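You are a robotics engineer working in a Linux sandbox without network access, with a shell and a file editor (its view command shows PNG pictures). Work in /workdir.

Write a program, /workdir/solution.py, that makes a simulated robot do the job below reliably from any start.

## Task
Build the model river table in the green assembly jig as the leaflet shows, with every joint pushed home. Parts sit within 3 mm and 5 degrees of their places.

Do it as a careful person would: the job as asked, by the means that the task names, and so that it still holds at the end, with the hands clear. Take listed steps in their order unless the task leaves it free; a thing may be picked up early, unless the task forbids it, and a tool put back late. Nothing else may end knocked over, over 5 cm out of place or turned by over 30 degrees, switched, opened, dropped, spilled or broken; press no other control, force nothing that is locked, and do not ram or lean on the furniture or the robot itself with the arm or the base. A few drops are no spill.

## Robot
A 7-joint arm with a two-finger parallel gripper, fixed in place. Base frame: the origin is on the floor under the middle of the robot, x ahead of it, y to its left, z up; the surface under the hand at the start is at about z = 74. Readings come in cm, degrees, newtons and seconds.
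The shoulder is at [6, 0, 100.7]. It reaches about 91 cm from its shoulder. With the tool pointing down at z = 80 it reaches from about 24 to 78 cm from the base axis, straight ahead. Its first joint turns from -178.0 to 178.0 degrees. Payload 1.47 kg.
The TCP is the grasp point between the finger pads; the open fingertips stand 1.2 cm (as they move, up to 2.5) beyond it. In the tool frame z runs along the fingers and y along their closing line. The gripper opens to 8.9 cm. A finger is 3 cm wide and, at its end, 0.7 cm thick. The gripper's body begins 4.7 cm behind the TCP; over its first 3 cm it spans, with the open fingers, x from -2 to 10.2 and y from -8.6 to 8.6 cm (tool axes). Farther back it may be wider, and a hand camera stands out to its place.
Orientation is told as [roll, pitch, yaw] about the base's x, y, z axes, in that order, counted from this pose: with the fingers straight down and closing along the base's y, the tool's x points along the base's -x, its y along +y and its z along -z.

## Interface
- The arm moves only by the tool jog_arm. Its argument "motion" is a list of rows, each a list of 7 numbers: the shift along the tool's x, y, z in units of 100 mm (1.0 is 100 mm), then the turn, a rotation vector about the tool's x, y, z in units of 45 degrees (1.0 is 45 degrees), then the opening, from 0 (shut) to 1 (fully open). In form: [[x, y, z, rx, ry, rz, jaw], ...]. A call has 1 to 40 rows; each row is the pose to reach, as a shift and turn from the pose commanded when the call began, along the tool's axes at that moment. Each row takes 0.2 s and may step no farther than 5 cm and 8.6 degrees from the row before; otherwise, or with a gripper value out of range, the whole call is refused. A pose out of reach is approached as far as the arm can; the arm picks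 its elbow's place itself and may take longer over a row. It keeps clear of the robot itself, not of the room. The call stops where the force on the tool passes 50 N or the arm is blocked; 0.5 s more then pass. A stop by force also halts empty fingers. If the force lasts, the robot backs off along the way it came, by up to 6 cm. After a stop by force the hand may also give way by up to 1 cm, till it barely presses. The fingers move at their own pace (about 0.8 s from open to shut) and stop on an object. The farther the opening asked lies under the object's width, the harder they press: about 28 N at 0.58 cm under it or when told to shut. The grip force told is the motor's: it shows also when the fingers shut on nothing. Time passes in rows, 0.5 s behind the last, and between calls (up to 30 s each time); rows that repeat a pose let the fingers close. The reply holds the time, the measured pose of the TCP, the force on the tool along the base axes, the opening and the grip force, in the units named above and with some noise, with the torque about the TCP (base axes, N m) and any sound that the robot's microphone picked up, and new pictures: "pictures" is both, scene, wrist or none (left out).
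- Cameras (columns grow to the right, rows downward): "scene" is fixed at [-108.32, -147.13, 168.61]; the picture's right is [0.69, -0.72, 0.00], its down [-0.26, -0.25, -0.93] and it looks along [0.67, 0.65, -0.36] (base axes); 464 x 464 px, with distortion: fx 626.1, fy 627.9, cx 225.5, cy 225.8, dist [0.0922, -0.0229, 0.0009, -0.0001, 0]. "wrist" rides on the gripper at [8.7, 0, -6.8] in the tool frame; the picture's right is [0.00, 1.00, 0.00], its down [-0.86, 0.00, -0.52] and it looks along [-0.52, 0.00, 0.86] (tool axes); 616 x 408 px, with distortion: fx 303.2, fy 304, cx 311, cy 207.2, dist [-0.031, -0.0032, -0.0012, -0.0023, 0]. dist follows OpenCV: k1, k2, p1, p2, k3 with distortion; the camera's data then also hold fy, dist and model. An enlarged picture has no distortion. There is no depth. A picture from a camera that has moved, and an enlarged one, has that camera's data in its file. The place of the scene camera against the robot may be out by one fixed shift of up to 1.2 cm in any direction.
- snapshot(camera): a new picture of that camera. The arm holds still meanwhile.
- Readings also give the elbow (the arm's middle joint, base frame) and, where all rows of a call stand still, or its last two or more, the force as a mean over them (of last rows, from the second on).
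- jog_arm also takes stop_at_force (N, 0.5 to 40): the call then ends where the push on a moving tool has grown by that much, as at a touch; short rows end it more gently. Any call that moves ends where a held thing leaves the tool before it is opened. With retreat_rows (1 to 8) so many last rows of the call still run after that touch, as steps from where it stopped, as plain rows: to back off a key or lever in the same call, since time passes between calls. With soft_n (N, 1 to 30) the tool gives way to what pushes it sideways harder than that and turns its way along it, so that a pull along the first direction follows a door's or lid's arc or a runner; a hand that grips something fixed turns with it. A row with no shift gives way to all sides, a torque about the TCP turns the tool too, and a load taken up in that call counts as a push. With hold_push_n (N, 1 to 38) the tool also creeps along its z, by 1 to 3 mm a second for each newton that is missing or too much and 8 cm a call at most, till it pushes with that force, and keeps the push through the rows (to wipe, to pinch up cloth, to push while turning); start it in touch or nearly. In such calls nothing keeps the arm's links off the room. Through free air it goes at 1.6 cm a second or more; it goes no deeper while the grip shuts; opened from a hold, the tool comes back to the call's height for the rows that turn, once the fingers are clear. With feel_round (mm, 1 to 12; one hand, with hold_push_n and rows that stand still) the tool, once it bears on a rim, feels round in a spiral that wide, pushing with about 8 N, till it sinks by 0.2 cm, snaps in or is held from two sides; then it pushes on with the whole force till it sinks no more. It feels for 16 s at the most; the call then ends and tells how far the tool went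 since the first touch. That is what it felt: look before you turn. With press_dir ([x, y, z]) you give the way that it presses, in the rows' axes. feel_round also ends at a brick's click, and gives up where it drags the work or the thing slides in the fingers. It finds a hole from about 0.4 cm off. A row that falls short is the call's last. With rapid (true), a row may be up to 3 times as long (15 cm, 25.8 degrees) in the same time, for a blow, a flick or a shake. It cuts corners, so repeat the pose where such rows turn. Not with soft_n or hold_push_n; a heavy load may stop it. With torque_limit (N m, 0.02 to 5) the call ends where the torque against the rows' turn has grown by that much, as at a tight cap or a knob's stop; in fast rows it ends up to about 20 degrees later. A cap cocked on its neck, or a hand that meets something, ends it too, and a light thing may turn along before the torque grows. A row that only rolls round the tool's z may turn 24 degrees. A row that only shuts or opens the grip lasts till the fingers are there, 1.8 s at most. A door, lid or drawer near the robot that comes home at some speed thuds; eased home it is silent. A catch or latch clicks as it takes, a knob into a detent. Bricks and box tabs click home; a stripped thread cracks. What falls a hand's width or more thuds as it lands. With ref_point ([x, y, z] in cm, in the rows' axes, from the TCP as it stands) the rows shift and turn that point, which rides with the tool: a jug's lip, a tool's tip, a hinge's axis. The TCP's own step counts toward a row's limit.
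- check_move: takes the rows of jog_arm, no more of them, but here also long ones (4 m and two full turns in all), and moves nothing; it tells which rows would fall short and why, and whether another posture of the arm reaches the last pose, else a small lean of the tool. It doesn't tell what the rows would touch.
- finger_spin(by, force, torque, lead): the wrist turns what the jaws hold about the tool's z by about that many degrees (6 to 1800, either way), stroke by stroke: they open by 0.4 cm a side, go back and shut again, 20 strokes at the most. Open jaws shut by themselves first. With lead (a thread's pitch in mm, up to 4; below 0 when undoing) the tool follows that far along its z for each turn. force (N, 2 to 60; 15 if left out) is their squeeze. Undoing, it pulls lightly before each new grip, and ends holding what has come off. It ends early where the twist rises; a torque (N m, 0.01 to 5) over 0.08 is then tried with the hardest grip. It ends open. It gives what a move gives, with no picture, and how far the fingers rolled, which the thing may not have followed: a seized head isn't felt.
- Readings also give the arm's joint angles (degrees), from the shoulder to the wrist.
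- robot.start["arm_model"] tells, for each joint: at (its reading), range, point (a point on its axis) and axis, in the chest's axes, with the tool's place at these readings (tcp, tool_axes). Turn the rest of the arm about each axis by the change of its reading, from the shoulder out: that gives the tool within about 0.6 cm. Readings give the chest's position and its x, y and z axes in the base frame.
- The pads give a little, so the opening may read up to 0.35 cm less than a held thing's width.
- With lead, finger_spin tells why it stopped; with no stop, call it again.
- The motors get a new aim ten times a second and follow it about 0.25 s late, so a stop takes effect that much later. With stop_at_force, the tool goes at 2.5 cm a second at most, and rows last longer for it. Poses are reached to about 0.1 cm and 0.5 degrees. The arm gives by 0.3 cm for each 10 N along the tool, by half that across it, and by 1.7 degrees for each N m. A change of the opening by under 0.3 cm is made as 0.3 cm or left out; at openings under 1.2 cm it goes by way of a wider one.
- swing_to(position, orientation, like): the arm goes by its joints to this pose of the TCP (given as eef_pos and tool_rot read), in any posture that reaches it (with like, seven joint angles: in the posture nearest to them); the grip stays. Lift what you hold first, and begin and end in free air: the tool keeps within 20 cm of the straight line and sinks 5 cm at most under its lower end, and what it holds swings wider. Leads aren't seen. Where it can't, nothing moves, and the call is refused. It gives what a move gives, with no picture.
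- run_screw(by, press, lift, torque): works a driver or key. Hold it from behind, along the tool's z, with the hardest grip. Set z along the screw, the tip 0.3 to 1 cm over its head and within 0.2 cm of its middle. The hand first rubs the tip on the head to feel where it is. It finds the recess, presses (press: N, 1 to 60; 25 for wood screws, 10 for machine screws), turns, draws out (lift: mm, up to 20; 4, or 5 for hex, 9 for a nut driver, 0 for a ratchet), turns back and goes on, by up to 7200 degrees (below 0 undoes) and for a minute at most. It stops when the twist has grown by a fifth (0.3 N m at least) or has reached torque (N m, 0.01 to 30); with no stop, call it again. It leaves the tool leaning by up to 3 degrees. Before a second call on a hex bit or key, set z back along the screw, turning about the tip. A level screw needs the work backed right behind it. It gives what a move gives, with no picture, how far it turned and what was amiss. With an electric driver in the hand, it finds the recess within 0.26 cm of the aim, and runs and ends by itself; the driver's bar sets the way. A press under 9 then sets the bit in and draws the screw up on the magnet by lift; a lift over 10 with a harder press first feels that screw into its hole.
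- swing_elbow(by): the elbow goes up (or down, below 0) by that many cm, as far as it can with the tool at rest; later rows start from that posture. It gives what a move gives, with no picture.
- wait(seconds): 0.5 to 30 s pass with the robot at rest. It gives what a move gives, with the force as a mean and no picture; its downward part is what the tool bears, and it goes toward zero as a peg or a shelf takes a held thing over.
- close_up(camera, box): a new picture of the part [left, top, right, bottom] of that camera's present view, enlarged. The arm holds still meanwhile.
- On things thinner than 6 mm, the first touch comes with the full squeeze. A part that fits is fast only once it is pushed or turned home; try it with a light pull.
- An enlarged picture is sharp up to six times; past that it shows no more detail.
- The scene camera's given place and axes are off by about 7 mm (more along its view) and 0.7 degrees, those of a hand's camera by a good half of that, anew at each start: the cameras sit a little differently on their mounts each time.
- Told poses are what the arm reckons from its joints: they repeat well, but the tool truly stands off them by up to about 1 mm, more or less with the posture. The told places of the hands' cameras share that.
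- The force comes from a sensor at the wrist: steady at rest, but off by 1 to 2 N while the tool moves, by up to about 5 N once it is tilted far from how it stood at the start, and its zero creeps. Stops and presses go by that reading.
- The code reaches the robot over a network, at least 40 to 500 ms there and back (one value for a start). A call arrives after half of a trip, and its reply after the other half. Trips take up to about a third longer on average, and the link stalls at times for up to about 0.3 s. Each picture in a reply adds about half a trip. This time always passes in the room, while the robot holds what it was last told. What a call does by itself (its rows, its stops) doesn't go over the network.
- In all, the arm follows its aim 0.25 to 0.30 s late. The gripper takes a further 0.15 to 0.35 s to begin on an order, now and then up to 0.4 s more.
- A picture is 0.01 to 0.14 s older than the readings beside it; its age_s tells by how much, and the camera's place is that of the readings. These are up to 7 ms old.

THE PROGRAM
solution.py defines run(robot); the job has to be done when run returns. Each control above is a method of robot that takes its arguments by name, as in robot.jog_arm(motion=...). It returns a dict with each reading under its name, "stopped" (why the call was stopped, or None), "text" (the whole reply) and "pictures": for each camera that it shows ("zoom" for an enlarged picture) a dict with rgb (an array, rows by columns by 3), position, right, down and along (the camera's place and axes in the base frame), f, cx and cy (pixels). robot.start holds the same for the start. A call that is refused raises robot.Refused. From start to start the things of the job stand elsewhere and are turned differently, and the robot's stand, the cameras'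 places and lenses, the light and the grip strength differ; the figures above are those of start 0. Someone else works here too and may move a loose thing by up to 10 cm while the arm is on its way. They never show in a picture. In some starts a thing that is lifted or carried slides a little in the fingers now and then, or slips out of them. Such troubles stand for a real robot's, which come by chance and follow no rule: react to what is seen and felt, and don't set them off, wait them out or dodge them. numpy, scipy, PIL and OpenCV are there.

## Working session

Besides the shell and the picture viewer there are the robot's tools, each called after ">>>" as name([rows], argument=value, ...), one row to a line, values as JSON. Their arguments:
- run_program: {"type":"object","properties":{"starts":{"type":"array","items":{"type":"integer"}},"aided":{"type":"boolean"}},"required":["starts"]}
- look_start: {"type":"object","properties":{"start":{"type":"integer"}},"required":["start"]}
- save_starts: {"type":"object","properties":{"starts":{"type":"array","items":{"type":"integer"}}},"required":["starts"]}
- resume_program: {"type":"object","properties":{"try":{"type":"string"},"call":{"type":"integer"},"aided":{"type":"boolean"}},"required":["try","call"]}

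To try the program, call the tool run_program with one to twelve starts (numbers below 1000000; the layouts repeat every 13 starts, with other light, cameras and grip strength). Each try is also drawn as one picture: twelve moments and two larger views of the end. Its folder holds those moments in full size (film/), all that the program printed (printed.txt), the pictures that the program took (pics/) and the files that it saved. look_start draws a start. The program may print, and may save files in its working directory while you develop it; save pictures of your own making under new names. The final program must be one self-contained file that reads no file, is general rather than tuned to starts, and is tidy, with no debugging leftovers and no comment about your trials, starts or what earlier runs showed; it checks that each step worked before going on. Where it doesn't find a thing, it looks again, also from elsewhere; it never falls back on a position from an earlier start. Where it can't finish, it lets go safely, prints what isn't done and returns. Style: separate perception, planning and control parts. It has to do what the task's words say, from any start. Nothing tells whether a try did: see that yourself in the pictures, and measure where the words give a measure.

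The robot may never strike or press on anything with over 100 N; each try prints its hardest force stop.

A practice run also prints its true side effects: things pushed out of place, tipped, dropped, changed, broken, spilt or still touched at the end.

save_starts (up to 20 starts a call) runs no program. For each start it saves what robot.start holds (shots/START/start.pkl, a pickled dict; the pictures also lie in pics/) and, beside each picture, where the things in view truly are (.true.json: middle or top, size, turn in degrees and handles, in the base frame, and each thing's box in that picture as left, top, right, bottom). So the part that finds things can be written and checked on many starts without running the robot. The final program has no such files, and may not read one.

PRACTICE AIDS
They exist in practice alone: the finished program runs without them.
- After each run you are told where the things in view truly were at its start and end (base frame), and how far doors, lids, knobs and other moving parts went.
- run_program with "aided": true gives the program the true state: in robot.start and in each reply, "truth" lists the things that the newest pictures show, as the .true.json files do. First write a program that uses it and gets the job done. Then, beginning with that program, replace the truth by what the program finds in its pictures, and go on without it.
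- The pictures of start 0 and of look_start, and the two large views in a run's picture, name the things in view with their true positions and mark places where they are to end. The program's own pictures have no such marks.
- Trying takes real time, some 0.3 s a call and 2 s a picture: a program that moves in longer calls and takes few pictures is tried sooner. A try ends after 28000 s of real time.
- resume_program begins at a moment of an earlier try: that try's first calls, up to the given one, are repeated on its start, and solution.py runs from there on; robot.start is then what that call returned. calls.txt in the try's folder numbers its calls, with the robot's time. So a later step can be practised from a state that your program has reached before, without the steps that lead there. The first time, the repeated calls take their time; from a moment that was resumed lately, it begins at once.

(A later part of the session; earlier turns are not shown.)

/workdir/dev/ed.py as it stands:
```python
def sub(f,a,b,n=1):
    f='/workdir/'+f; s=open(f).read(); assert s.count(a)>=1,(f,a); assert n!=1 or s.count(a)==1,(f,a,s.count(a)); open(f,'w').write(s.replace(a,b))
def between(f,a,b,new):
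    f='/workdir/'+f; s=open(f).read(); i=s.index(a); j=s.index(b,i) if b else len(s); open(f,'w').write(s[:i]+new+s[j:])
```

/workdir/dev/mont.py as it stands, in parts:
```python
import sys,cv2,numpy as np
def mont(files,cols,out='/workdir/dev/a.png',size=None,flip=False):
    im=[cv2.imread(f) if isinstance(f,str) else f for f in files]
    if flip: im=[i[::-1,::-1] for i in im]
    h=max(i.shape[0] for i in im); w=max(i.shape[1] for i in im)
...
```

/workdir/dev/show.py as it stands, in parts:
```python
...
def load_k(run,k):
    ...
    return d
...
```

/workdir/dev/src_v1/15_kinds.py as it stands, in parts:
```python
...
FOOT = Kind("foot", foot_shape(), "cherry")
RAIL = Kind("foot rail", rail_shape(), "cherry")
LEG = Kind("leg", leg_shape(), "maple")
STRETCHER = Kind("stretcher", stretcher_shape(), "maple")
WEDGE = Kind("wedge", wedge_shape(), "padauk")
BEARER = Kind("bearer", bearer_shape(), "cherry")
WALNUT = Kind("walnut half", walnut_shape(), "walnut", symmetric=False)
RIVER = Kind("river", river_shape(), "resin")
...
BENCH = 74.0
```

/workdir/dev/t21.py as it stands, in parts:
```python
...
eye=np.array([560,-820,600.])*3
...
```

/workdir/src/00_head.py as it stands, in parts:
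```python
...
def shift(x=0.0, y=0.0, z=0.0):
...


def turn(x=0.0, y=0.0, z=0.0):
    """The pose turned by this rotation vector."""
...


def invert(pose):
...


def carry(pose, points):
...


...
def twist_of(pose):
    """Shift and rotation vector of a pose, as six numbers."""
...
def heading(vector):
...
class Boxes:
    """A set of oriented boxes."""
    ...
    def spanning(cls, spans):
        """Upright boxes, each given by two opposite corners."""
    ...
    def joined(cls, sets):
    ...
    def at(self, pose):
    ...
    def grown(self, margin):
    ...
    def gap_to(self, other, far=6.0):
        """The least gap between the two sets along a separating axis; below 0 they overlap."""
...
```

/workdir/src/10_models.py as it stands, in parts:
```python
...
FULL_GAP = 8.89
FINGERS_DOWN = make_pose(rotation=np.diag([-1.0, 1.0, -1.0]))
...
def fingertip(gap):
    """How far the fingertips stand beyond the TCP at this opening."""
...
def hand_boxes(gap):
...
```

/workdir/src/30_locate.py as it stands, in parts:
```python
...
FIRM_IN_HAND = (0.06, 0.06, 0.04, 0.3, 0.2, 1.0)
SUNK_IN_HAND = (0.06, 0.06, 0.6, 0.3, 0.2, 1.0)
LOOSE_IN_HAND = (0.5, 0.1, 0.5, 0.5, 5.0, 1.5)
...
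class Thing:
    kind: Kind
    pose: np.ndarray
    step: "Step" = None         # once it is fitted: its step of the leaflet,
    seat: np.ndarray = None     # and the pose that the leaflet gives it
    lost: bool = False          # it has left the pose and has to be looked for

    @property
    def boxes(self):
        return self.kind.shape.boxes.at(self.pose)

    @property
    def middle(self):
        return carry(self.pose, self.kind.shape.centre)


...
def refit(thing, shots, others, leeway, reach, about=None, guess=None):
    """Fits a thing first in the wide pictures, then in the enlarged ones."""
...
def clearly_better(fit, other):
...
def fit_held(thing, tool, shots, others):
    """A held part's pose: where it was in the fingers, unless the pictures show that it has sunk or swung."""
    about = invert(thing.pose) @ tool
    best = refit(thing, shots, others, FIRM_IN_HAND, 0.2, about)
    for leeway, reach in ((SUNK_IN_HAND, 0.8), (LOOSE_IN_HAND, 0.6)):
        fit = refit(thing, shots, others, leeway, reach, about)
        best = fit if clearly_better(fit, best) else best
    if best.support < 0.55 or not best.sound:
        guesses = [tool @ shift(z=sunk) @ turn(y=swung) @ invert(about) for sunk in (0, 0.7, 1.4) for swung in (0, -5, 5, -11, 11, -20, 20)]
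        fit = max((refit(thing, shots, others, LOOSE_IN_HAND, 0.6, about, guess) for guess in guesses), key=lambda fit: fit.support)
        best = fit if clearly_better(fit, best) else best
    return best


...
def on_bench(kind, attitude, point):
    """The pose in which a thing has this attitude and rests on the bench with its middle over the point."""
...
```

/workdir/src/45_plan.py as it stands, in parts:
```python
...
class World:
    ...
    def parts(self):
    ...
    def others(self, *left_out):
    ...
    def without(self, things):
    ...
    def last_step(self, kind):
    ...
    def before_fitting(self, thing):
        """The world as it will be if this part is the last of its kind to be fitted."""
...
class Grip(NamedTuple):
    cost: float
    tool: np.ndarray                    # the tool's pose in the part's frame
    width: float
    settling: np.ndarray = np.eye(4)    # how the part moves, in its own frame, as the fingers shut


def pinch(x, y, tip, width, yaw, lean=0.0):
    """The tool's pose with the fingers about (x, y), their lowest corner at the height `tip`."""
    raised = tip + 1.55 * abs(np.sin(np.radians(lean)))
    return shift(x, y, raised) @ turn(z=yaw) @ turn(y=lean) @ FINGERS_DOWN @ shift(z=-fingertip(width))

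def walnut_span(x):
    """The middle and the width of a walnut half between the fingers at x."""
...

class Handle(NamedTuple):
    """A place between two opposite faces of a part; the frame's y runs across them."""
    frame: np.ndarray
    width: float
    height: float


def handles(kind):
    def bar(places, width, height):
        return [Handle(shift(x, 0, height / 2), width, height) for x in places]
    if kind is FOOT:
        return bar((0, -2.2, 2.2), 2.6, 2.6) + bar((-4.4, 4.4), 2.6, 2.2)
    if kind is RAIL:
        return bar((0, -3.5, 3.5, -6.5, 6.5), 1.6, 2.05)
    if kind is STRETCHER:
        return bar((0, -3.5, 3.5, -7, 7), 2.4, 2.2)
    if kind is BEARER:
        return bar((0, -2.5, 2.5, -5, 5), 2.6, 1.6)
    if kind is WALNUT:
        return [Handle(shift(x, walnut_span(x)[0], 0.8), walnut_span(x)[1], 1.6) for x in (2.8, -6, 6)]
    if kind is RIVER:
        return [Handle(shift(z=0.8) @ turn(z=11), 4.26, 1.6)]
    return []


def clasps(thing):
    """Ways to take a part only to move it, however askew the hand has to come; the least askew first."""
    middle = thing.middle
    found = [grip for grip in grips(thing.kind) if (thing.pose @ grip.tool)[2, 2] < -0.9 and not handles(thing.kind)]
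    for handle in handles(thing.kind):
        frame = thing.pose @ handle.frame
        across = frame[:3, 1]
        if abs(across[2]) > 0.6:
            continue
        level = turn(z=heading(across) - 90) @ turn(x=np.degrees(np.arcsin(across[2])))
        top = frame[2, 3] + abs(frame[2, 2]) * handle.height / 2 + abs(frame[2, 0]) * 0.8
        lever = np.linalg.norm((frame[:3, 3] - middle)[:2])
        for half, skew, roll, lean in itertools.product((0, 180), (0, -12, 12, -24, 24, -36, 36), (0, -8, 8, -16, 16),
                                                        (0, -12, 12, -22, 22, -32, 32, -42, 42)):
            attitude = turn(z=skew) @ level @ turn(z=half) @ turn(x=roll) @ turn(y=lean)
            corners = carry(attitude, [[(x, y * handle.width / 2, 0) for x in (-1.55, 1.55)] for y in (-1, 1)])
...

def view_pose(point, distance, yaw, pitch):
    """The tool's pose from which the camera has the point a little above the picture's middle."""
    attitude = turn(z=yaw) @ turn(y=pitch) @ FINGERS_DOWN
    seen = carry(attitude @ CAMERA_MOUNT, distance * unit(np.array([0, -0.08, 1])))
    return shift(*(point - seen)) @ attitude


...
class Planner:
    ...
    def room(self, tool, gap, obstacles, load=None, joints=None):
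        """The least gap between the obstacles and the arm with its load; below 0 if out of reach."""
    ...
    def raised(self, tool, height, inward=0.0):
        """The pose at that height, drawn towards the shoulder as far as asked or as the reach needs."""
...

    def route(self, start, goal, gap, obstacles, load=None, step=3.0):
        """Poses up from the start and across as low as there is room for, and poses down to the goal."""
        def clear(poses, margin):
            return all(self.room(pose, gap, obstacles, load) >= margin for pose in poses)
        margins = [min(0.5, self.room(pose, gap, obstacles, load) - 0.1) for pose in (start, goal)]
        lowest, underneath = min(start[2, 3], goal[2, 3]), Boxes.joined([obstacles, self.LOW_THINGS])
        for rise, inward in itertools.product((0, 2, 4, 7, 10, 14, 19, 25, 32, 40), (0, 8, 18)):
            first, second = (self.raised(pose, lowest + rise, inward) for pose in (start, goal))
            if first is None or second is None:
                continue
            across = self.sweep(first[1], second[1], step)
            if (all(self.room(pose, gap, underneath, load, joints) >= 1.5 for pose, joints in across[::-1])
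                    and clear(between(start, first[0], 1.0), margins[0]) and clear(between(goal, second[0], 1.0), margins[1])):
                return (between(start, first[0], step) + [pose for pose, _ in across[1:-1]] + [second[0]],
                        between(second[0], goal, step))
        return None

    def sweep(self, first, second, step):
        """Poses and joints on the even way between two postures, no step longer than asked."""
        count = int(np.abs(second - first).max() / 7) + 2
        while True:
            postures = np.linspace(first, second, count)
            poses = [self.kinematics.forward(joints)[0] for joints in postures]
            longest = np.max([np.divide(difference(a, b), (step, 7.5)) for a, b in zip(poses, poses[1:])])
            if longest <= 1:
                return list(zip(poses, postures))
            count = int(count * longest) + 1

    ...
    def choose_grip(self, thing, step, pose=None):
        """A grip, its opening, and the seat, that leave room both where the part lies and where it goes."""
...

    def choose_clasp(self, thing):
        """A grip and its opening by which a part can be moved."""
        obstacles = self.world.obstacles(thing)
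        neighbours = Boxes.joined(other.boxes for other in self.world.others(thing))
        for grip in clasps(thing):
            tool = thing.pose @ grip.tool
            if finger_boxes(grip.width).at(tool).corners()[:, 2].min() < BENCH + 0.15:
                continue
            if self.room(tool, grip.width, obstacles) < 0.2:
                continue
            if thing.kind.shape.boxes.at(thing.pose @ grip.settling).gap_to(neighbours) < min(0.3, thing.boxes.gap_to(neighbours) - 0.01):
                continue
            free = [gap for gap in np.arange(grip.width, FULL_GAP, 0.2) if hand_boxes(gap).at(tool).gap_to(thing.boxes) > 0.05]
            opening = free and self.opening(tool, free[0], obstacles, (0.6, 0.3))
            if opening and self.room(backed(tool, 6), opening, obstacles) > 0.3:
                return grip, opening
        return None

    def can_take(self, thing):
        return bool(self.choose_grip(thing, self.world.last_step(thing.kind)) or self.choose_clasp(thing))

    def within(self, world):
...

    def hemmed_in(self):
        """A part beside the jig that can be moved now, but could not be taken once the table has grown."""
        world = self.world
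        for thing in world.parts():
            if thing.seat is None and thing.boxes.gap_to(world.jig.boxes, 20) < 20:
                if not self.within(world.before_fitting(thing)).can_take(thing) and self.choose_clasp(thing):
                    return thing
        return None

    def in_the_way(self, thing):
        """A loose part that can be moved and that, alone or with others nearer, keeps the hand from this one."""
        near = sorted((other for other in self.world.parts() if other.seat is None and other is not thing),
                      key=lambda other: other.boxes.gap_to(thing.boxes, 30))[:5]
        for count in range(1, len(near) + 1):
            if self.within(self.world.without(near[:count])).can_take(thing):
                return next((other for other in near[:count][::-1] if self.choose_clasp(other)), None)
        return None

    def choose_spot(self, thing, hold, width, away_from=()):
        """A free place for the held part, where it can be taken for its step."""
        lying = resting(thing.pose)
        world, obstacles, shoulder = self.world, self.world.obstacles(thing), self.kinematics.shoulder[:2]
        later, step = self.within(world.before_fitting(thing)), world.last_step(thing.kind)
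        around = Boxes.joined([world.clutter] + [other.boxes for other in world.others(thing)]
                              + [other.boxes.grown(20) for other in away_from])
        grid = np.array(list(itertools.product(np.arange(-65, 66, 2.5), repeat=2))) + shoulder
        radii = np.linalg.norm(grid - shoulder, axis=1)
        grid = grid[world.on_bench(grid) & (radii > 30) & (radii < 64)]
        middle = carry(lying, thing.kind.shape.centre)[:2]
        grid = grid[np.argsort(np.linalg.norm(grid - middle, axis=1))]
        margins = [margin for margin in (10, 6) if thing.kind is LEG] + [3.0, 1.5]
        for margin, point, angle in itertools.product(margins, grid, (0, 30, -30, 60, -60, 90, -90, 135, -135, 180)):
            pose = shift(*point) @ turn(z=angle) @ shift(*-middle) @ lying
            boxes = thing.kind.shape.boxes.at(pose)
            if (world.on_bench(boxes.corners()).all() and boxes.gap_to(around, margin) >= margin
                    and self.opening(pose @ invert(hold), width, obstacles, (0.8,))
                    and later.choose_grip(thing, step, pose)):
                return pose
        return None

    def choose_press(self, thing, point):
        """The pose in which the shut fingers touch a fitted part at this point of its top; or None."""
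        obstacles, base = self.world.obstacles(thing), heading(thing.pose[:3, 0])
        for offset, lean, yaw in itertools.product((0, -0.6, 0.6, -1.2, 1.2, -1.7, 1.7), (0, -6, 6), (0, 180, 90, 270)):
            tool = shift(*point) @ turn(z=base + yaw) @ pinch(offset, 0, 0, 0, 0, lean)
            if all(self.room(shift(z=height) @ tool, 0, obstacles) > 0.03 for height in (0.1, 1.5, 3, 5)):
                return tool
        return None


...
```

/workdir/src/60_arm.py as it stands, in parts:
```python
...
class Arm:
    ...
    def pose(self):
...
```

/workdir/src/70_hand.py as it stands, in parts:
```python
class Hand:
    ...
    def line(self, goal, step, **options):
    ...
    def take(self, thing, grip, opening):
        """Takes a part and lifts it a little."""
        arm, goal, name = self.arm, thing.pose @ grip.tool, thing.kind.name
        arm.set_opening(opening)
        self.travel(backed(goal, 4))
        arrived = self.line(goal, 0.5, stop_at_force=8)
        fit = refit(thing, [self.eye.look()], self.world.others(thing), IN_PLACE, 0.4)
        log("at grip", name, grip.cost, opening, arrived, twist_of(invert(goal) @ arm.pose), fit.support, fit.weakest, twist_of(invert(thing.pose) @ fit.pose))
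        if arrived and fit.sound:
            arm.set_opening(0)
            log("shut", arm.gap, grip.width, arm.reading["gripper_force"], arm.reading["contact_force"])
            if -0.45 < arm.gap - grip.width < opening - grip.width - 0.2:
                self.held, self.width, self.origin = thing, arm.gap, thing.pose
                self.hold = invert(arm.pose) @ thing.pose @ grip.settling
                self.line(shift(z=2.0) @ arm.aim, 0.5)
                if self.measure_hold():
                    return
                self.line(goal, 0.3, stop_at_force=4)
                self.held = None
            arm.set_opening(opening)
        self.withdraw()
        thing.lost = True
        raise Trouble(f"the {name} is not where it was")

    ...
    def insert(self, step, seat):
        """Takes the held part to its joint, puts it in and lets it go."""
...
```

```bash
cd /workdir/dev; cat show.py lib.py; python3 show.py 025_start1 3 37 38 39
```

```text
# show.py RUN COLS k[:i,j]... [-n no overlay] [-w wide only]
from lib import *
def load_k(run,k):
    d=undump(glob.glob(f'/workdir/runs/{run}/k{int(k):03d}_*')[0])
    if isinstance(d['shots'],int): d['shots']=undump(glob.glob(f"/workdir/runs/{run}/k{d['shots']:03d}_*")[0])['shots']
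    return d
if __name__=='__main__':
    run,cols=sys.argv[1],int(sys.argv[2]); ims=[]
    for a in sys.argv[3:]:
        if a[0]=='-': continue
        k,_,idx=a.partition(':'); d=load_k(run,k); t=d['thing']
        shots=[d['shots'][int(i)] for i in idx.split(',')] if idx else [s for s in d['shots'] if not('-w' in sys.argv and s.enlarged)]
        for s in shots: ims.append(draw(s,[] if '-n' in sys.argv else [(t.kind.shape,d['pose'])],occluding(d['world'].others(t),t)))
    mont(ims,cols)
import glob,sys,pickle,time
sys.path.insert(0,'/workdir/dev')
exec(''.join(open(f).read() for f in sorted(glob.glob('/workdir/src/[0-9]*.py'))+['/workdir/dev/x_state.py']))
from mont import mont
np.set_printoptions(precision=3,suppress=True,linewidth=160)
X11=pose_of([0.189,0.375,-0.101,0.3,-0.11,-0.222])
def pk(f): return list(pickle.load(open(f,'rb'))['pictures'].values())[0]
def LS(n,ids,run='007_start11'): return [Shot(pk(f'/workdir/runs/{run}/{n}_{i}.pkl'),X11,8.88) for i in ids]
def draw(shot,items,occ=(),sc=1):
    im=np.ascontiguousarray(cv2.resize(shot.rgb[...,::-1],None,fx=sc,fy=sc,interpolation=cv2.INTER_CUBIC))
    for shape,pose in items:
        v=visible_edges(shape,pose,shot,occ)
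        for p in shot.project(carry(pose,shape.points[v]))[0]:
            cv2.circle(im,tuple(int(round(x)) for x in ((p+.5)*sc-.5)*16),12,(255,255,0),-1,cv2.LINE_AA,4)
    return im
def edge_report(shape,pose,shots,occ=(),sym=True):
    rows={}
    for shot in shots:
        v=visible_edges(shape,pose,shot,occ)
        if v.sum()<8: continue
        m=match_edges(shape,pose,np.eye(4),shot,v,0.08)
        tan={tuple(p):t for p,t in zip(shape.points,shape.tangents)}
        for p,o,s,sl in zip(m.points,m.offsets,m.strengths,m.slopes):
            t=tan[tuple(p)]; ax=np.argmax(np.abs(t))
            if abs(t[ax])<0.999: key=('slant',)
            else: key=('xyz'[ax],)+tuple(np.round(np.abs(np.delete(p,ax)),2))
            k=np.argmin(np.abs(o)+10*(s<0.2))
            sg=np.sign(p+1e-9)
            if s[k]>0.2 and abs(o[k])<0.12: rows.setdefault(key,[]).append((*(sl[:3]*sg),o[k]))
    for k,r in sorted(rows.items(),key=str):
        r=np.array(r)
        if len(r)>6:
            d=np.linalg.solve(r[:,:3].T@r[:,:3]+0.03*len(r)*np.eye(3),r[:,:3].T@r[:,3])
            print('   ',k[0],np.array(k[1:]),len(r),d, ' <<<' if np.abs(d).max()>0.015 else '')
def survey_shots(s,run='010',X=np.eye(4)):
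    d=pickle.load(open(f'/workdir/runs/{run}_start{s}/survey.pkl','rb'))
    out=[]
    for r in d['views']:
        out.append(Shot(r['pictures']['wrist'],X,r['finger_gap']))
    th={}
    for r in [d['start']]+d['views']:
        for t in r['truth']: th[(t['name'],tuple(t['centre']))]=t
    return out,list(th.values())
KINDS = {k.name: k for k in (FOOT, RAIL, LEG, STRETCHER, WEDGE, BEARER, WALNUT, RIVER, JIG, HOLDER, LEAFLET)}
def load_world(s):
    w=World(); w.things=[Thing(KINDS[n],p) for n,p in pickle.load(open(f'/workdir/dev/world{s}.pkl','rb'))]
    for t in w.things:
        z={JIG:74.9,LEG:74.8,WEDGE:74.8}.get(t.kind,74)
        t.pose=shift(*t.pose[:2,3],z)@turn(z=heading(t.pose[:3,0]))
    w.jig=w.things[0]; w.jig.seat=w.jig.pose
    k=Kinematics(pickle.load(open(f'/workdir/shots/{s}/start.pkl','rb')))
    return w,Planner(k,w)
def load_keep(f):
    d=pickle.load(open(f,'rb')); shots=[]
    for p in d['shots']:
        s=Shot.__new__(Shot); s.__dict__.update(p); s.fingers=Boxes(**p['fingers']); s._blurred={}; shots.append(s)
    d['shots']=shots; d['kind']=KINDS[d['kind']]; d['others']=[Thing(KINDS[n],p,seat=q) for n,p,q in d['others']]
    return d

NAMES={'table foot':FOOT,'table leg':LEG,'tusk wedge':WEDGE,'top bearer':BEARER,'walnut top half':WALNUT,'foot rail':RAIL,'slotted stretcher':STRETCHER,'resin river':RIVER,'slotted block':HOLDER}
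def true_world(s):
    w,pl=load_world(s); tr=survey_shots(s)[1]; ds=[]
    for t in w.things:
        c=[np.array(x['centre'][:2])-t.middle[:2] for x in tr if NAMES.get(x['name']) is t.kind]
        if c:
            d=min(c,key=np.linalg.norm); t.pose=shift(*d)@t.pose; ds.append(d)
    for t in w.things:
        if t.kind in(JIG,LEAFLET): t.pose=shift(*np.mean(ds,0))@t.pose
    w.jig.seat=w.jig.pose; w.set_bounds()
    return w,pl
def plan_pic(w,extra=(),sc=7):
    im=np.full((int(150*sc*0.75),int(160*sc*0.8),3),255,np.uint8)
    def px(p): return np.round(np.c_[(64-p[:,1])*sc,(105-p[:,0])*sc]).astype(np.int32)
    for r in (30,60,72): cv2.circle(im,tuple(map(int,px(np.array([[6.,0]]))[0])),r*sc,(200,200,200))
    for boxes,col in [(t.boxes,(0,0,0) if t.seat is None else (0,140,0)) for t in w.things]+[(w.clutter,(255,0,255))]+[(e,(0,0,255)) for e in extra]:
        for c in boxes.corners().reshape(-1,8,3): cv2.polylines(im,[cv2.convexHull(px(c))],True,col)
    for t in w.things: cv2.putText(im,t.kind.name[:3],tuple(map(int,px(t.middle[None])[0])),0,.45,(255,0,0))
    return im
```

View /workdir/dev/a.png

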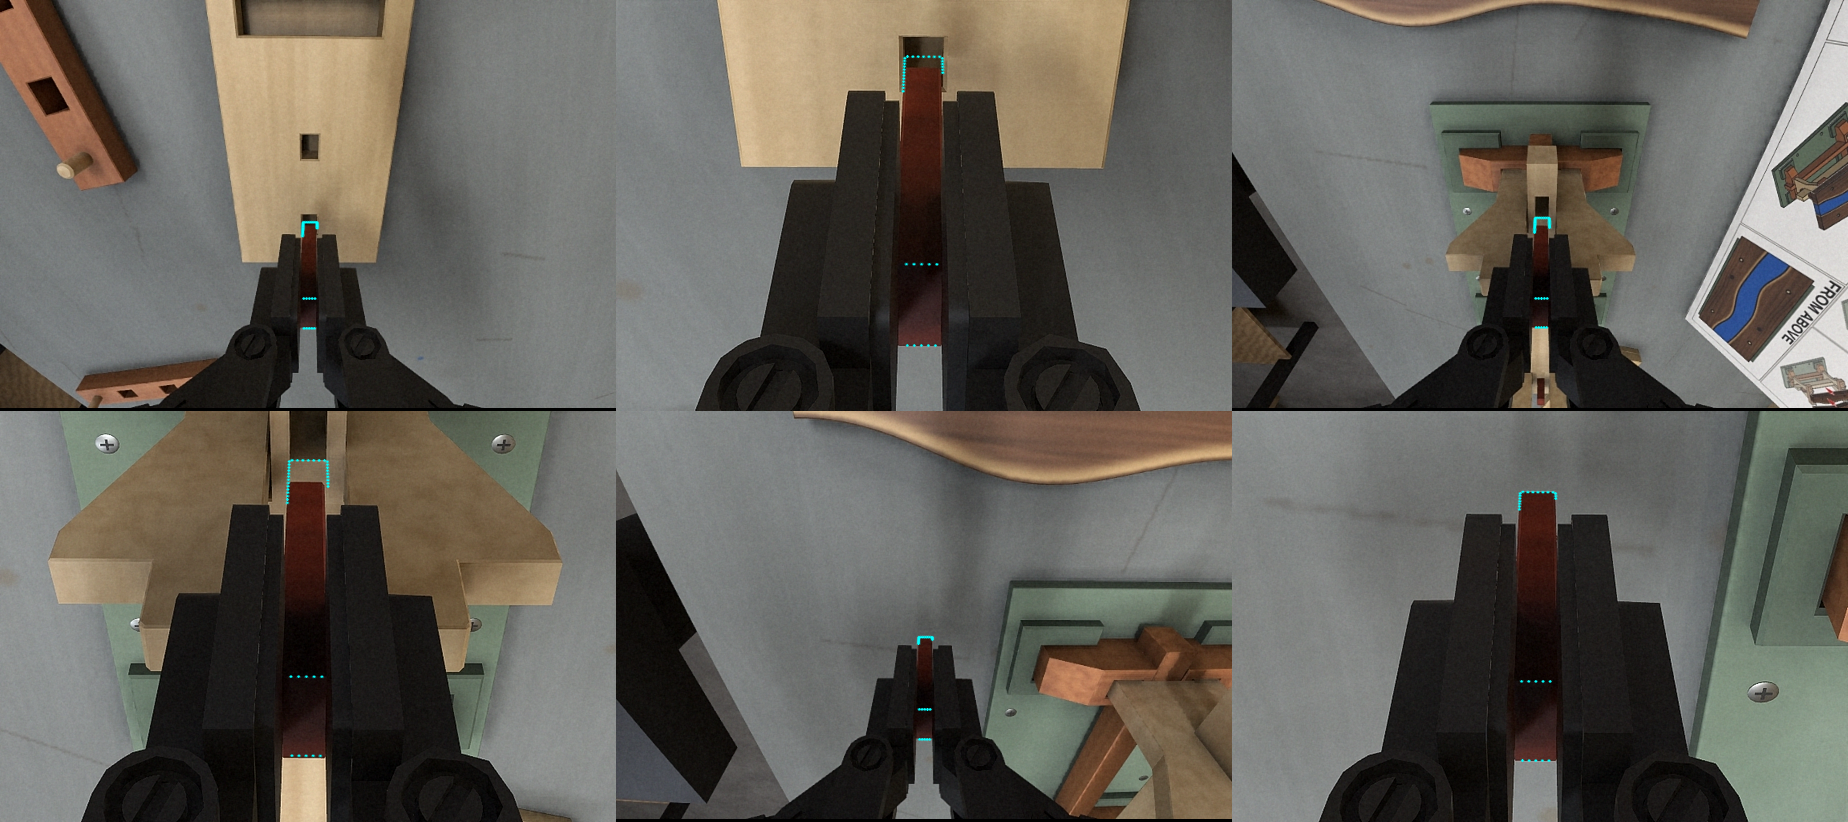

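```bash
cd /workdir/dev; cat > t25.py <<'E'
from show import *
run='025_start1'
d=load_k(run,39); good=invert(d['shots'][0].tool)@d['pose']
for k in (37,38,39,41,42):
    d=load_k(run,k); t=d['thing']; sh=d['shots']; tool=sh[0].tool; oth=d['world'].others(t)
    if k==38: t.pose=tool@first
    if k==37: first=invert(tool)@t.pose
    about=invert(t.pose)@tool
    for lee,reach in ((FIRM_IN_HAND,0.2),(SUNK_IN_HAND,0.8),(LOOSE_IN_HAND,0.6)):
        f=refit(t,sh,oth,lee,reach,about)
        print(k,twist_of(invert(tool)@f.pose@about),round(f.support,2),round(f.weakest,2),f.seen,f.spread)
E
python3 t25.py
```

```text
37 [-0.018 -0.012 -0.01   0.029 -0.01   0.035] 0.71 0.55 3.4000000000000004 [0.048 0.035 0.035 0.276 0.199 0.991]
37 [-0.002 -0.012 -0.048  0.029 -0.003  0.027] 0.72 0.56 3.3000000000000003 [0.059 0.036 0.071 0.276 0.199 0.991]
37 [ 0.11  -0.005 -0.189  0.012  1.517  0.004] 0.93 0.82 3.5 [0.271 0.051 0.18  0.452 1.516 1.48 ]
38 [-0.018 -0.019 -0.009  0.047 -0.008  0.053] 0.63 0.64 3.0 [0.046 0.04  0.035 0.279 0.197 0.991]
38 [-0.001 -0.019 -0.038  0.047 -0.001  0.05 ] 0.66 0.65 3.0 [0.058 0.04  0.069 0.279 0.198 0.991]
38 [-0.062 -0.026  0.026  0.065 -0.42   0.057] 0.93 0.82 2.7 [0.256 0.057 0.19  0.455 1.329 1.48 ]
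39 [-0.007 -0.002 -0.005  0.004 -0.007  0.003] 0.37 0.33 3.9000000000000004 [0.049 0.042 0.035 0.286 0.199 0.999]
39 [ 0.001 -0.001 -0.028  0.001 -0.004  0.002] 0.38 0.35 3.8000000000000003 [0.06  0.042 0.072 0.286 0.2   0.999]
39 [-0.002 -0.006  0.009  0.009 -1.26   0.006] 0.42 0.07 3.8000000000000003 [0.286 0.054 0.246 0.467 2.15  1.497]
41 [-0.031 -0.013 -0.012  0.032 -0.03   0.034] 0.63 0.59 2.7 [0.044 0.042 0.035 0.279 0.196 0.992]
41 [-0.01  -0.011 -0.047  0.028 -0.021  0.028] 0.58 0.57 2.6 [0.057 0.042 0.071 0.28  0.196 0.993]
41 [-0.049 -0.016  0.007  0.042 -0.387  0.033] 0.88 0.8 2.6 [0.265 0.058 0.193 0.455 1.402 1.482]
42 [-0.003 -0.    -0.001  0.    -0.003  0.001] 0.84 0.81 2.5 [0.042 0.043 0.035 0.28  0.193 0.989]
42 [-0.001 -0.    -0.005  0.    -0.001  0.002] 0.84 0.81 2.5 [0.056 0.043 0.072 0.28  0.194 0.989]
42 [-0.009 -0.     0.002  0.     0.022  0.004] 0.84 0.66 2.5 [0.282 0.06  0.193 0.455 1.536 1.479]
```

```bash
cd /workdir; cat dev/ed.py; cat > /tmp/e4.py <<'E'
import sys; sys.path.insert(0,'/workdir/dev')
from ed import *
L='src/30_locate.py'; P='src/45_plan.py'; H='src/70_hand.py'; S='src/75_scout.py'; J='src/80_job.py'
sub(L,'''    for leeway, reach in ((SUNK_IN_HAND, 0.8), (LOOSE_IN_HAND, 0.6)):
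        fit = refit(thing, shots, others, leeway, reach, about)
        best = fit if clearly_better(fit, best) else best
''','''    for leeway, reach in ((SUNK_IN_HAND, 0.8), (LOOSE_IN_HAND, 0.2), (LOOSE_IN_HAND, 0.6)):
        fit = refit(thing, shots, others, leeway, reach, about, best.pose)
        best = fit if clearly_better(fit, best) else best
''')
sub(L,'''    lost: bool = False          # it has left the pose and has to be looked for
''','''    lost: bool = False          # it has left the pose and has to be looked for
    moves: int = 0              # how often it has been put somewhere else on the bench
''')
between(P,'class Handle(NamedTuple):','def view_pose(','''class Handle(NamedTuple):
    """A box between two opposite faces of a part; the frame's y runs across them."""
    frame: np.ndarray
    size: tuple


def handles(kind):
    def bar(places, width, height, y=0.0):
        frames = [shift(x, y, height / 2) for x in places]
        return [handle for frame in frames for handle in (Handle(frame, (1.6, width, height)), Handle(frame @ turn(x=90), (1.6, height, width)))]
    if kind is FOOT:
        return bar((-2.2, 2.2), 2.6, 2.6) + [Handle(shift(x, 0, height / 2), (1.6, 2.6, height)) for x, height in ((0, 2.6), (-4.4, 2.2), (4.4, 2.2))]
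    if kind is RAIL:
        return bar((0, -3.5, 3.5, -6.5, 6.5), 1.6, 2.05)
    if kind is STRETCHER:
        return bar((0, -3.5, 3.5, -7, 7), 2.4, 2.2)
    if kind is BEARER:
        return bar((0, -2.5, 2.5), 2.6, 1.6) + [Handle(shift(x, 0, 0.8), (1.6, 2.6, 1.6)) for x in (-5, 5)]
    if kind is WALNUT:
        return [handle for x in (2.8, -6, 6) for handle in bar((x,), walnut_span(x)[1], 1.6, walnut_span(x)[0])]
    if kind is RIVER:
        return [Handle(turn(z=11) @ frame, size) for frame, size in bar((0,), 4.26, 1.6)]
    if kind is LEG:
        return ([Handle(shift(z=z) @ turn(z=90), (1.2, 5.6, 1.55)) for z in (10.6, 3.6, 2.0)]
                + [Handle(shift(x, 0, 8.8), (2.4, 1.2, 2.0)) for x in (-3.1, 3.1)] + [Handle(shift(z=2.8), (5.6, 1.2, 3.0))])
    return [Handle(shift(z=3.9) @ turn(z=90), (0.7, 1.52, 2.6)), Handle(shift(z=3.9), (1.52, 0.7, 2.6))]


# The attitudes in which a part stands on the bench, each with the number of times that it has to be
# taken and tipped over by a quarter turn to get it upright. A long part goes by way of standing on end.
LONG_RESTS = [(0, turn()), (1, turn(y=90)), (1, turn(y=-90)), (2, turn(x=90)), (2, turn(x=-90)), (2, turn(x=180))]
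TALL_RESTS = [(0, turn()), (1, turn(x=90)), (1, turn(x=-90))]


def rests(kind, tool):
    """The rests in which a part can be set down, with the tool at this pose in its frame; the best first."""
    return [(tips, attitude) for tips, attitude in (TALL_RESTS if kind in (LEG, WEDGE) else LONG_RESTS) if attitude[2] @ tool[:, 2] < -0.6]


def clasps(thing, askew=True):
    """Ways to take a part only to move it: first those that get it nearest to upright, and of them the least askew."""
    found, back = [], invert(thing.pose)
    skews, rolls = ((0, -12, 12, -24, 24, -36, 36), (0, -8, 8, -16, 16)) if askew else ((0,), (0,))
    for handle in handles(thing.kind):
        frame, width = thing.pose @ handle.frame, handle.size[1]
        middle, across = frame[:3, 3], frame[:3, 1]
        if abs(across[2]) > 0.6:
            continue
        top = middle[2] + np.abs(frame[2, :3]) @ (handle.size[0], 0, handle.size[2]) / 2
        lever = np.linalg.norm(np.cross(middle - thing.middle, across))
        for half, skew, roll in itertools.product((0, 180), skews, rolls):
            square = turn(z=heading(across) - 90) @ turn(x=np.degrees(np.arcsin(across[2]))) @ turn(z=half)
            closing = turn(z=skew) @ square @ turn(x=roll)
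            settling = back @ shift(*middle) @ closing @ invert(square) @ shift(*-middle) @ thing.pose
            for lean in (0, -12, 12, -22, 22, -32, 32, -42, 42, -52, 52):
                attitude = closing @ turn(y=lean)
                reached = rests(thing.kind, back @ square @ turn(y=lean) @ FINGERS_DOWN)
                corners = carry(attitude, [[(x, y * width / 2, 0) for x in (-1.55, 1.55)] for y in (-1, 1)])
                contact = carry(attitude, (np.clip(lean / 20, -1, 1), 0, 0))
                tool = shift(*(middle - contact)[:2], top - corners[..., 2].min(1).max()) @ attitude @ FINGERS_DOWN @ shift(z=-fingertip(width))
                for rank, depth in enumerate((1.9, 1.3, 0.98, 0.75, 0.48) if reached else ()):
                    cost = 30 * reached[0][0] + abs(lean) / 15 + abs(skew) / 10 + abs(roll) / 5 + lever / 3 + rank
                    found.append(Grip(cost, back @ shift(z=-depth) @ tool, width, settling))
    return sorted(found, key=lambda grip: grip.cost)


def lowest_point(boxes):
    return (boxes.centres[:, 2] - (np.abs(boxes.axes[:, 2]) * boxes.halves).sum(1)).min()


''')
sub(P,'''    settling: np.ndarray = np.eye(4)    # how the part moves, in its own frame, as the fingers shut
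''','''    settling: np.ndarray = np.eye(4)    # how the part moves, in its own frame, as the fingers shut

    @property
    def shut(self):
        """The tool's pose in the part's frame once the part has settled."""
        return invert(self.settling) @ self.tool
''')
between(P,'    def route(self, start, goal','    def sweep(self','''    def is_clear(self, start, end, gap, obstacles, load):
        """Whether the straight way keeps clear of the obstacles, or at least comes no nearer than its start."""
        margin = min(0.5, self.room(start, gap, obstacles, load) - 0.1)
        return all(self.room(pose, gap, obstacles, load) >= margin for pose in between(start, end, 1.0))

    def way_out(self, start, gap, obstacles, load=None):
        """The pose to which the hand has to back out along its fingers before it can rise freely; or None."""
        for pose in (backed(start, distance) for distance in (0, 3, 6, 9, 12)):
            if not self.is_clear(start, pose, gap, obstacles, load):
                break
            for inward in (0, 8, 18):
                above = self.raised(pose, BENCH + 22, inward)
                if above and self.is_clear(pose, above[0], gap, obstacles, load):
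                    return pose
        return None

    def route(self, start, goal, gap, obstacles, load=None, step=3.0):
        """Poses from the start to over the goal, and poses down to the goal; or None."""
        if direct := self.arch(start, goal, gap, obstacles, load, step):
            return direct
        first, last = (self.way_out(pose, gap, obstacles, load) for pose in (start, goal))
        middle = first is not None and last is not None and self.arch(first, last, gap, obstacles, load, step)
        return (between(start, first, 1.0) + middle[0], middle[1] + between(last, goal, 1.0)) if middle else None

    def arch(self, start, goal, gap, obstacles, load, step):
        """A route straight up, across as low as there is room for, and straight down."""
        lowest, underneath = min(start[2, 3], goal[2, 3]), Boxes.joined([obstacles, self.LOW_THINGS])
        for rise, inward in itertools.product((0, 2, 4, 7, 10, 14, 19, 25, 32, 40), (0, 8, 18)):
            first, second = (self.raised(pose, lowest + rise, inward) for pose in (start, goal))
            if first is None or second is None:
                continue
            across = self.sweep(first[1], second[1], step)
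            if (all(self.room(pose, gap, underneath, load, joints) >= 1.5 for pose, joints in across[::-1])
                    and self.is_clear(start, first[0], gap, obstacles, load) and self.is_clear(goal, second[0], gap, obstacles, load)):
                return (between(start, first[0], step) + [pose for pose, _ in across[1:-1]] + [second[0]],
                        between(second[0], goal, step))
        return None

''')
between(P,'    def choose_clasp(self, thing):','    def can_take(','''    def choose_clasp(self, thing, choices=None):
        """A grip and its opening by which a part can be lifted and taken away."""
        shape, obstacles = thing.kind.shape, self.world.obstacles(thing)
        neighbours = Boxes.joined(other.boxes for other in self.world.others(thing))
        least = min(0.3, thing.boxes.gap_to(neighbours) - 0.01)
        for grip in clasps(thing) if choices is None else choices:
            tool, hand, load = thing.pose @ grip.tool, hand_boxes(grip.width), shape.boxes.at(invert(grip.shut))
            rest = on_bench(thing.kind, rests(thing.kind, grip.shut)[0][1], thing.middle)
            if (min(lowest_point(hand.at(tool)), lowest_point(hand.at(rest @ grip.shut))) < BENCH + 0.2
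                    or hand.at(tool).gap_to(obstacles) < 0.2 or hand_boxes(grip.width + 0.6).gap_to(load) < 0.03
                    or load.at(tool).gap_to(neighbours) < least or self.room(tool, grip.width, obstacles) < 0.2):
                continue
            free = [gap for gap in np.arange(grip.width, FULL_GAP, 0.2) if hand_boxes(gap).at(tool).gap_to(thing.boxes) > 0.05]
            opening, lifted = free and self.opening(tool, free[0], obstacles, (0.6, 0.3)), shift(z=2.0) @ tool
            if (opening and self.is_clear(tool, lifted, grip.width, obstacles, load)
                    and self.way_out(lifted, grip.width, obstacles, load) is not None
                    and self.way_out(backed(tool, 4), opening, obstacles) is not None):
                return grip, opening
        return None

''')
between(P,'    def hemmed_in(self):','    def in_the_way(','''    def hemmed_in(self):
        """A part beside the jig that can be moved now, but could not be taken for its step once the table has grown."""
        world = self.world
        for thing in world.parts():
            if thing.seat is None and thing.moves < 2 and thing.boxes.gap_to(world.jig.boxes, 10) < 10:
                later = self.within(world.before_fitting(thing))
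                if not later.choose_grip(thing, world.last_step(thing.kind)) and self.choose_clasp(thing):
                    return thing
        return None

''')
between(P,'    def choose_spot(','    def choose_press(','''    def free_spots(self, thing, attitude, away_from):
        """Poses on the bench with room all round for a part in this attitude; the nearest first."""
        world, shoulder = self.world, self.kinematics.shoulder[:2]
        around = Boxes.joined([world.clutter] + [other.boxes for other in world.others(thing)] + [other.boxes.grown(20) for other in away_from])
        grid = np.array(list(itertools.product(np.arange(-65, 66, 2.5), repeat=2))) + shoulder
        radii = np.linalg.norm(grid - shoulder, axis=1)
        grid = grid[world.on_bench(grid) & (radii > 30) & (radii < 64)]
        grid = grid[np.argsort(np.linalg.norm(grid - thing.middle[:2], axis=1))]
        change = thing.pose @ invert(attitude)
        nearest = heading([change[0, 0] + change[1, 1], change[1, 0] - change[0, 1]])
        tall = np.ptp(carry(attitude, thing.kind.shape.vertices)[:, 2]) > 4
        for margin, point in itertools.product((10, 6, 3, 1.5)[0 if tall else 2:], grid):
            if Boxes.spanning([[(*point, BENCH), (*point, BENCH + 1)]]).gap_to(around, margin) >= margin:
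                for angle in (0, 30, -30, 60, -60, 90, -90, 135, -135, 180):
                    pose = on_bench(thing.kind, turn(z=nearest + angle) @ attitude, point)
                    boxes = thing.kind.shape.boxes.at(pose)
                    if world.on_bench(boxes.corners()).all() and boxes.gap_to(around, margin) >= margin:
                        yield pose

    def choose_spot(self, thing, hold, width, away_from=()):
        """A free place for the held part, where it can be taken for its step, or else be tipped further towards upright."""
        kind, world, tool = thing.kind, self.world, invert(hold)
        obstacles, load = world.obstacles(thing), kind.shape.boxes.at(hold)
        later, rest_of_them = self.within(world.before_fitting(thing)), self.within(world.without([thing]))
        for tips, attitude in rests(kind, tool):
            lying = on_bench(kind, attitude, thing.middle)
            if lowest_point(hand_boxes(width).at(lying @ tool)) < BENCH + 0.1:
                continue
            onward = [grip for grip in clasps(Thing(kind, lying), askew=False) if rests(kind, grip.shut)[0][0] < tips]
            for pose in self.free_spots(thing, attitude, away_from):
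                if (self.opening(pose @ tool, width, obstacles, (0.8,))
                        and (rest_of_them.choose_clasp(Thing(kind, pose), onward) if tips else later.choose_grip(thing, world.last_step(kind), pose))
                        and self.route(thing.pose @ tool, shift(z=2.0) @ pose @ tool, width, obstacles, load)):
                    return pose
        return None

''')
sub(H,'''self.hold = invert(arm.pose) @ thing.pose @ grip.settling
                self.line(shift(z=2.0) @ arm.aim, 0.5)
''','''self.hold = invert(arm.pose) @ thing.pose @ grip.settling
                self.line(shift(z=2.0) @ arm.aim, 0.5, stop_at_force=20)
''')
E
python3 /tmp/e4.py; cat dev/t21.py | head -60; ls dev/world*.pkl
```

```text
def sub(f,a,b,n=1):
    f='/workdir/'+f; s=open(f).read(); assert s.count(a)>=1,(f,a); assert n!=1 or s.count(a)==1,(f,a,s.count(a)); open(f,'w').write(s.replace(a,b))
def between(f,a,b,new):
    f='/workdir/'+f; s=open(f).read(); i=s.index(a); j=s.index(b,i) if b else len(s); open(f,'w').write(s[:i]+new+s[j:])
from lib import *
steps=leaflet_steps()
def items(upto,wz=0,wx=0,wt=0):
    it=[(JIG.shape,np.eye(4))]
    for s in steps[:upto]:
        p=s.seat
        if s.kind is WEDGE and p[0,3]>0: p=shift(wx,0,wz)@p@shift(z=2.6)@turn(y=wt)@shift(z=-2.6)
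        it.append((s.kind.shape,p))
    return it
eye=np.array([560,-820,600.])*3
def vis(it):
    out=[]
    for sh,po in it:
        w=carry(po,sh.points); v=in_sight(eye,w,it); out.append((w[v],sh.tangents[v]@po[:3,:3].T))
    return out
def pr(m,X):
    h=np.c_[X,np.ones(len(X))]@np.r_[m,1].reshape(3,4).T; return h[:,:2]/h[:,2:]
cases={'z1_2':(10,[((14,8,0),(430,313)),((13.5,-.8,7.75),(329,258)),((13.5,.8,7.75),(346,245)),((13.5,-.8,5.55),(329,291)),((10.8,-6.8,12.7),(224,213)),((8.2,-6.8,12.7),(186,198)),((10.8,6.8,12.7),(367,106)),((10.8,-6,0.6),(233,397)),((4.5,-6.6,0),(131,376)),((14,8,-.9),(430,327))]),
'z3_2':(13,[((14,8,0),(553,246)),((13.5,-.8,7.75),(405,163)),((13.5,.8,7.75),(429,145)),((13.5,-.8,5.55),(405,211)),((15,-7.4,14.3),(336,107)),((15,-7.4,12.7),(336,141)),((10.8,-6,0.6),(267,370)),((4.5,-6.6,0),(116,339)),((14,8,-.9),(553,266))])}
ims=[]
for name,(upto,P) in cases.items():
    im=cv2.imread(f'../runs/018_start11/{name}.png'); g=cv2.GaussianBlur(np.log(im[...,1].astype(np.float32)+10),(0,0),1.0)
    X=np.array([p for p,_ in P],float);U=np.array([u for _,u in P],float)
    A=np.linalg.lstsq(np.c_[X,np.ones(len(X))],U,rcond=None)[0].T; m=np.r_[A.ravel(),0,0,0]
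    it=items(upto); V=vis(it)
    W=np.concatenate([v[0] for v,(sh,_) in zip(V,it) if sh not in (WEDGE.shape,WALNUT.shape,RIVER.shape)]); T=np.concatenate([v[1] for v,(sh,_) in zip(V,it) if sh not in (WEDGE.shape,WALNUT.shape,RIVER.shape)])
    for rep in range(4):
        p=pr(m,W); t=unit(pr(m,W+.01*T)-p); n=t[:,::-1]*[1,-1]
        ok=(p>8).all(1)&(p<[608,400]).all(1)
        s=np.arange(-7,7.01,.25); prof=sample(g,p[:,None]+s[:,None]*n[:,None])
        k=prof[:,14:-14].argmin(1)+14; i=np.arange(len(k))
        depth=np.minimum(prof[i,k-12],prof[i,k+12])-prof[i,k]
        ok&=depth>0.12
        tgt=p+n*s[k][:,None]
        m=least_squares(lambda m:((pr(m,W[ok])-tgt[ok])*n[ok]).sum(1),m,x_scale='jac',loss='cauchy',f_scale=.7).x
    print(name,ok.sum(),np.median(np.abs(((pr(m,W[ok])-tgt[ok])*n[ok]).sum(1))))
    c0=pr(m,np.array([[11,0,7.2]]))[0]; sc=7 if upto==10 else 5; hw=np.array([230,400])/sc
    for wz in (None,0.15,0,-0.3):
        M=np.array([[sc,0,-(c0[0]-hw[0])*sc],[0,sc,-(c0[1]-hw[1])*sc]])
        c=cv2.warpAffine(np.clip(im*1.3,0,255).astype(np.uint8),M,(460,800),flags=cv2.INTER_CUBIC)
        if wz is not None:
            for w,_ in vis(items(upto,wz)):
                if len(w):
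                    for p in pr(m,w)@M[:,:2].T+M[:,2]: cv2.circle(c,tuple(int(x) for x in p),2,(255,255,0),-1)
        ims.append(c)
mont(ims,4)
dev/world0.pkl
dev/world1.pkl
dev/world10.pkl
dev/world11.pkl
dev/world2.pkl
dev/world3.pkl
dev/world4.pkl
dev/world5.pkl
dev/world6.pkl
dev/world7.pkl
dev/world8.pkl
dev/world9.pkl
```

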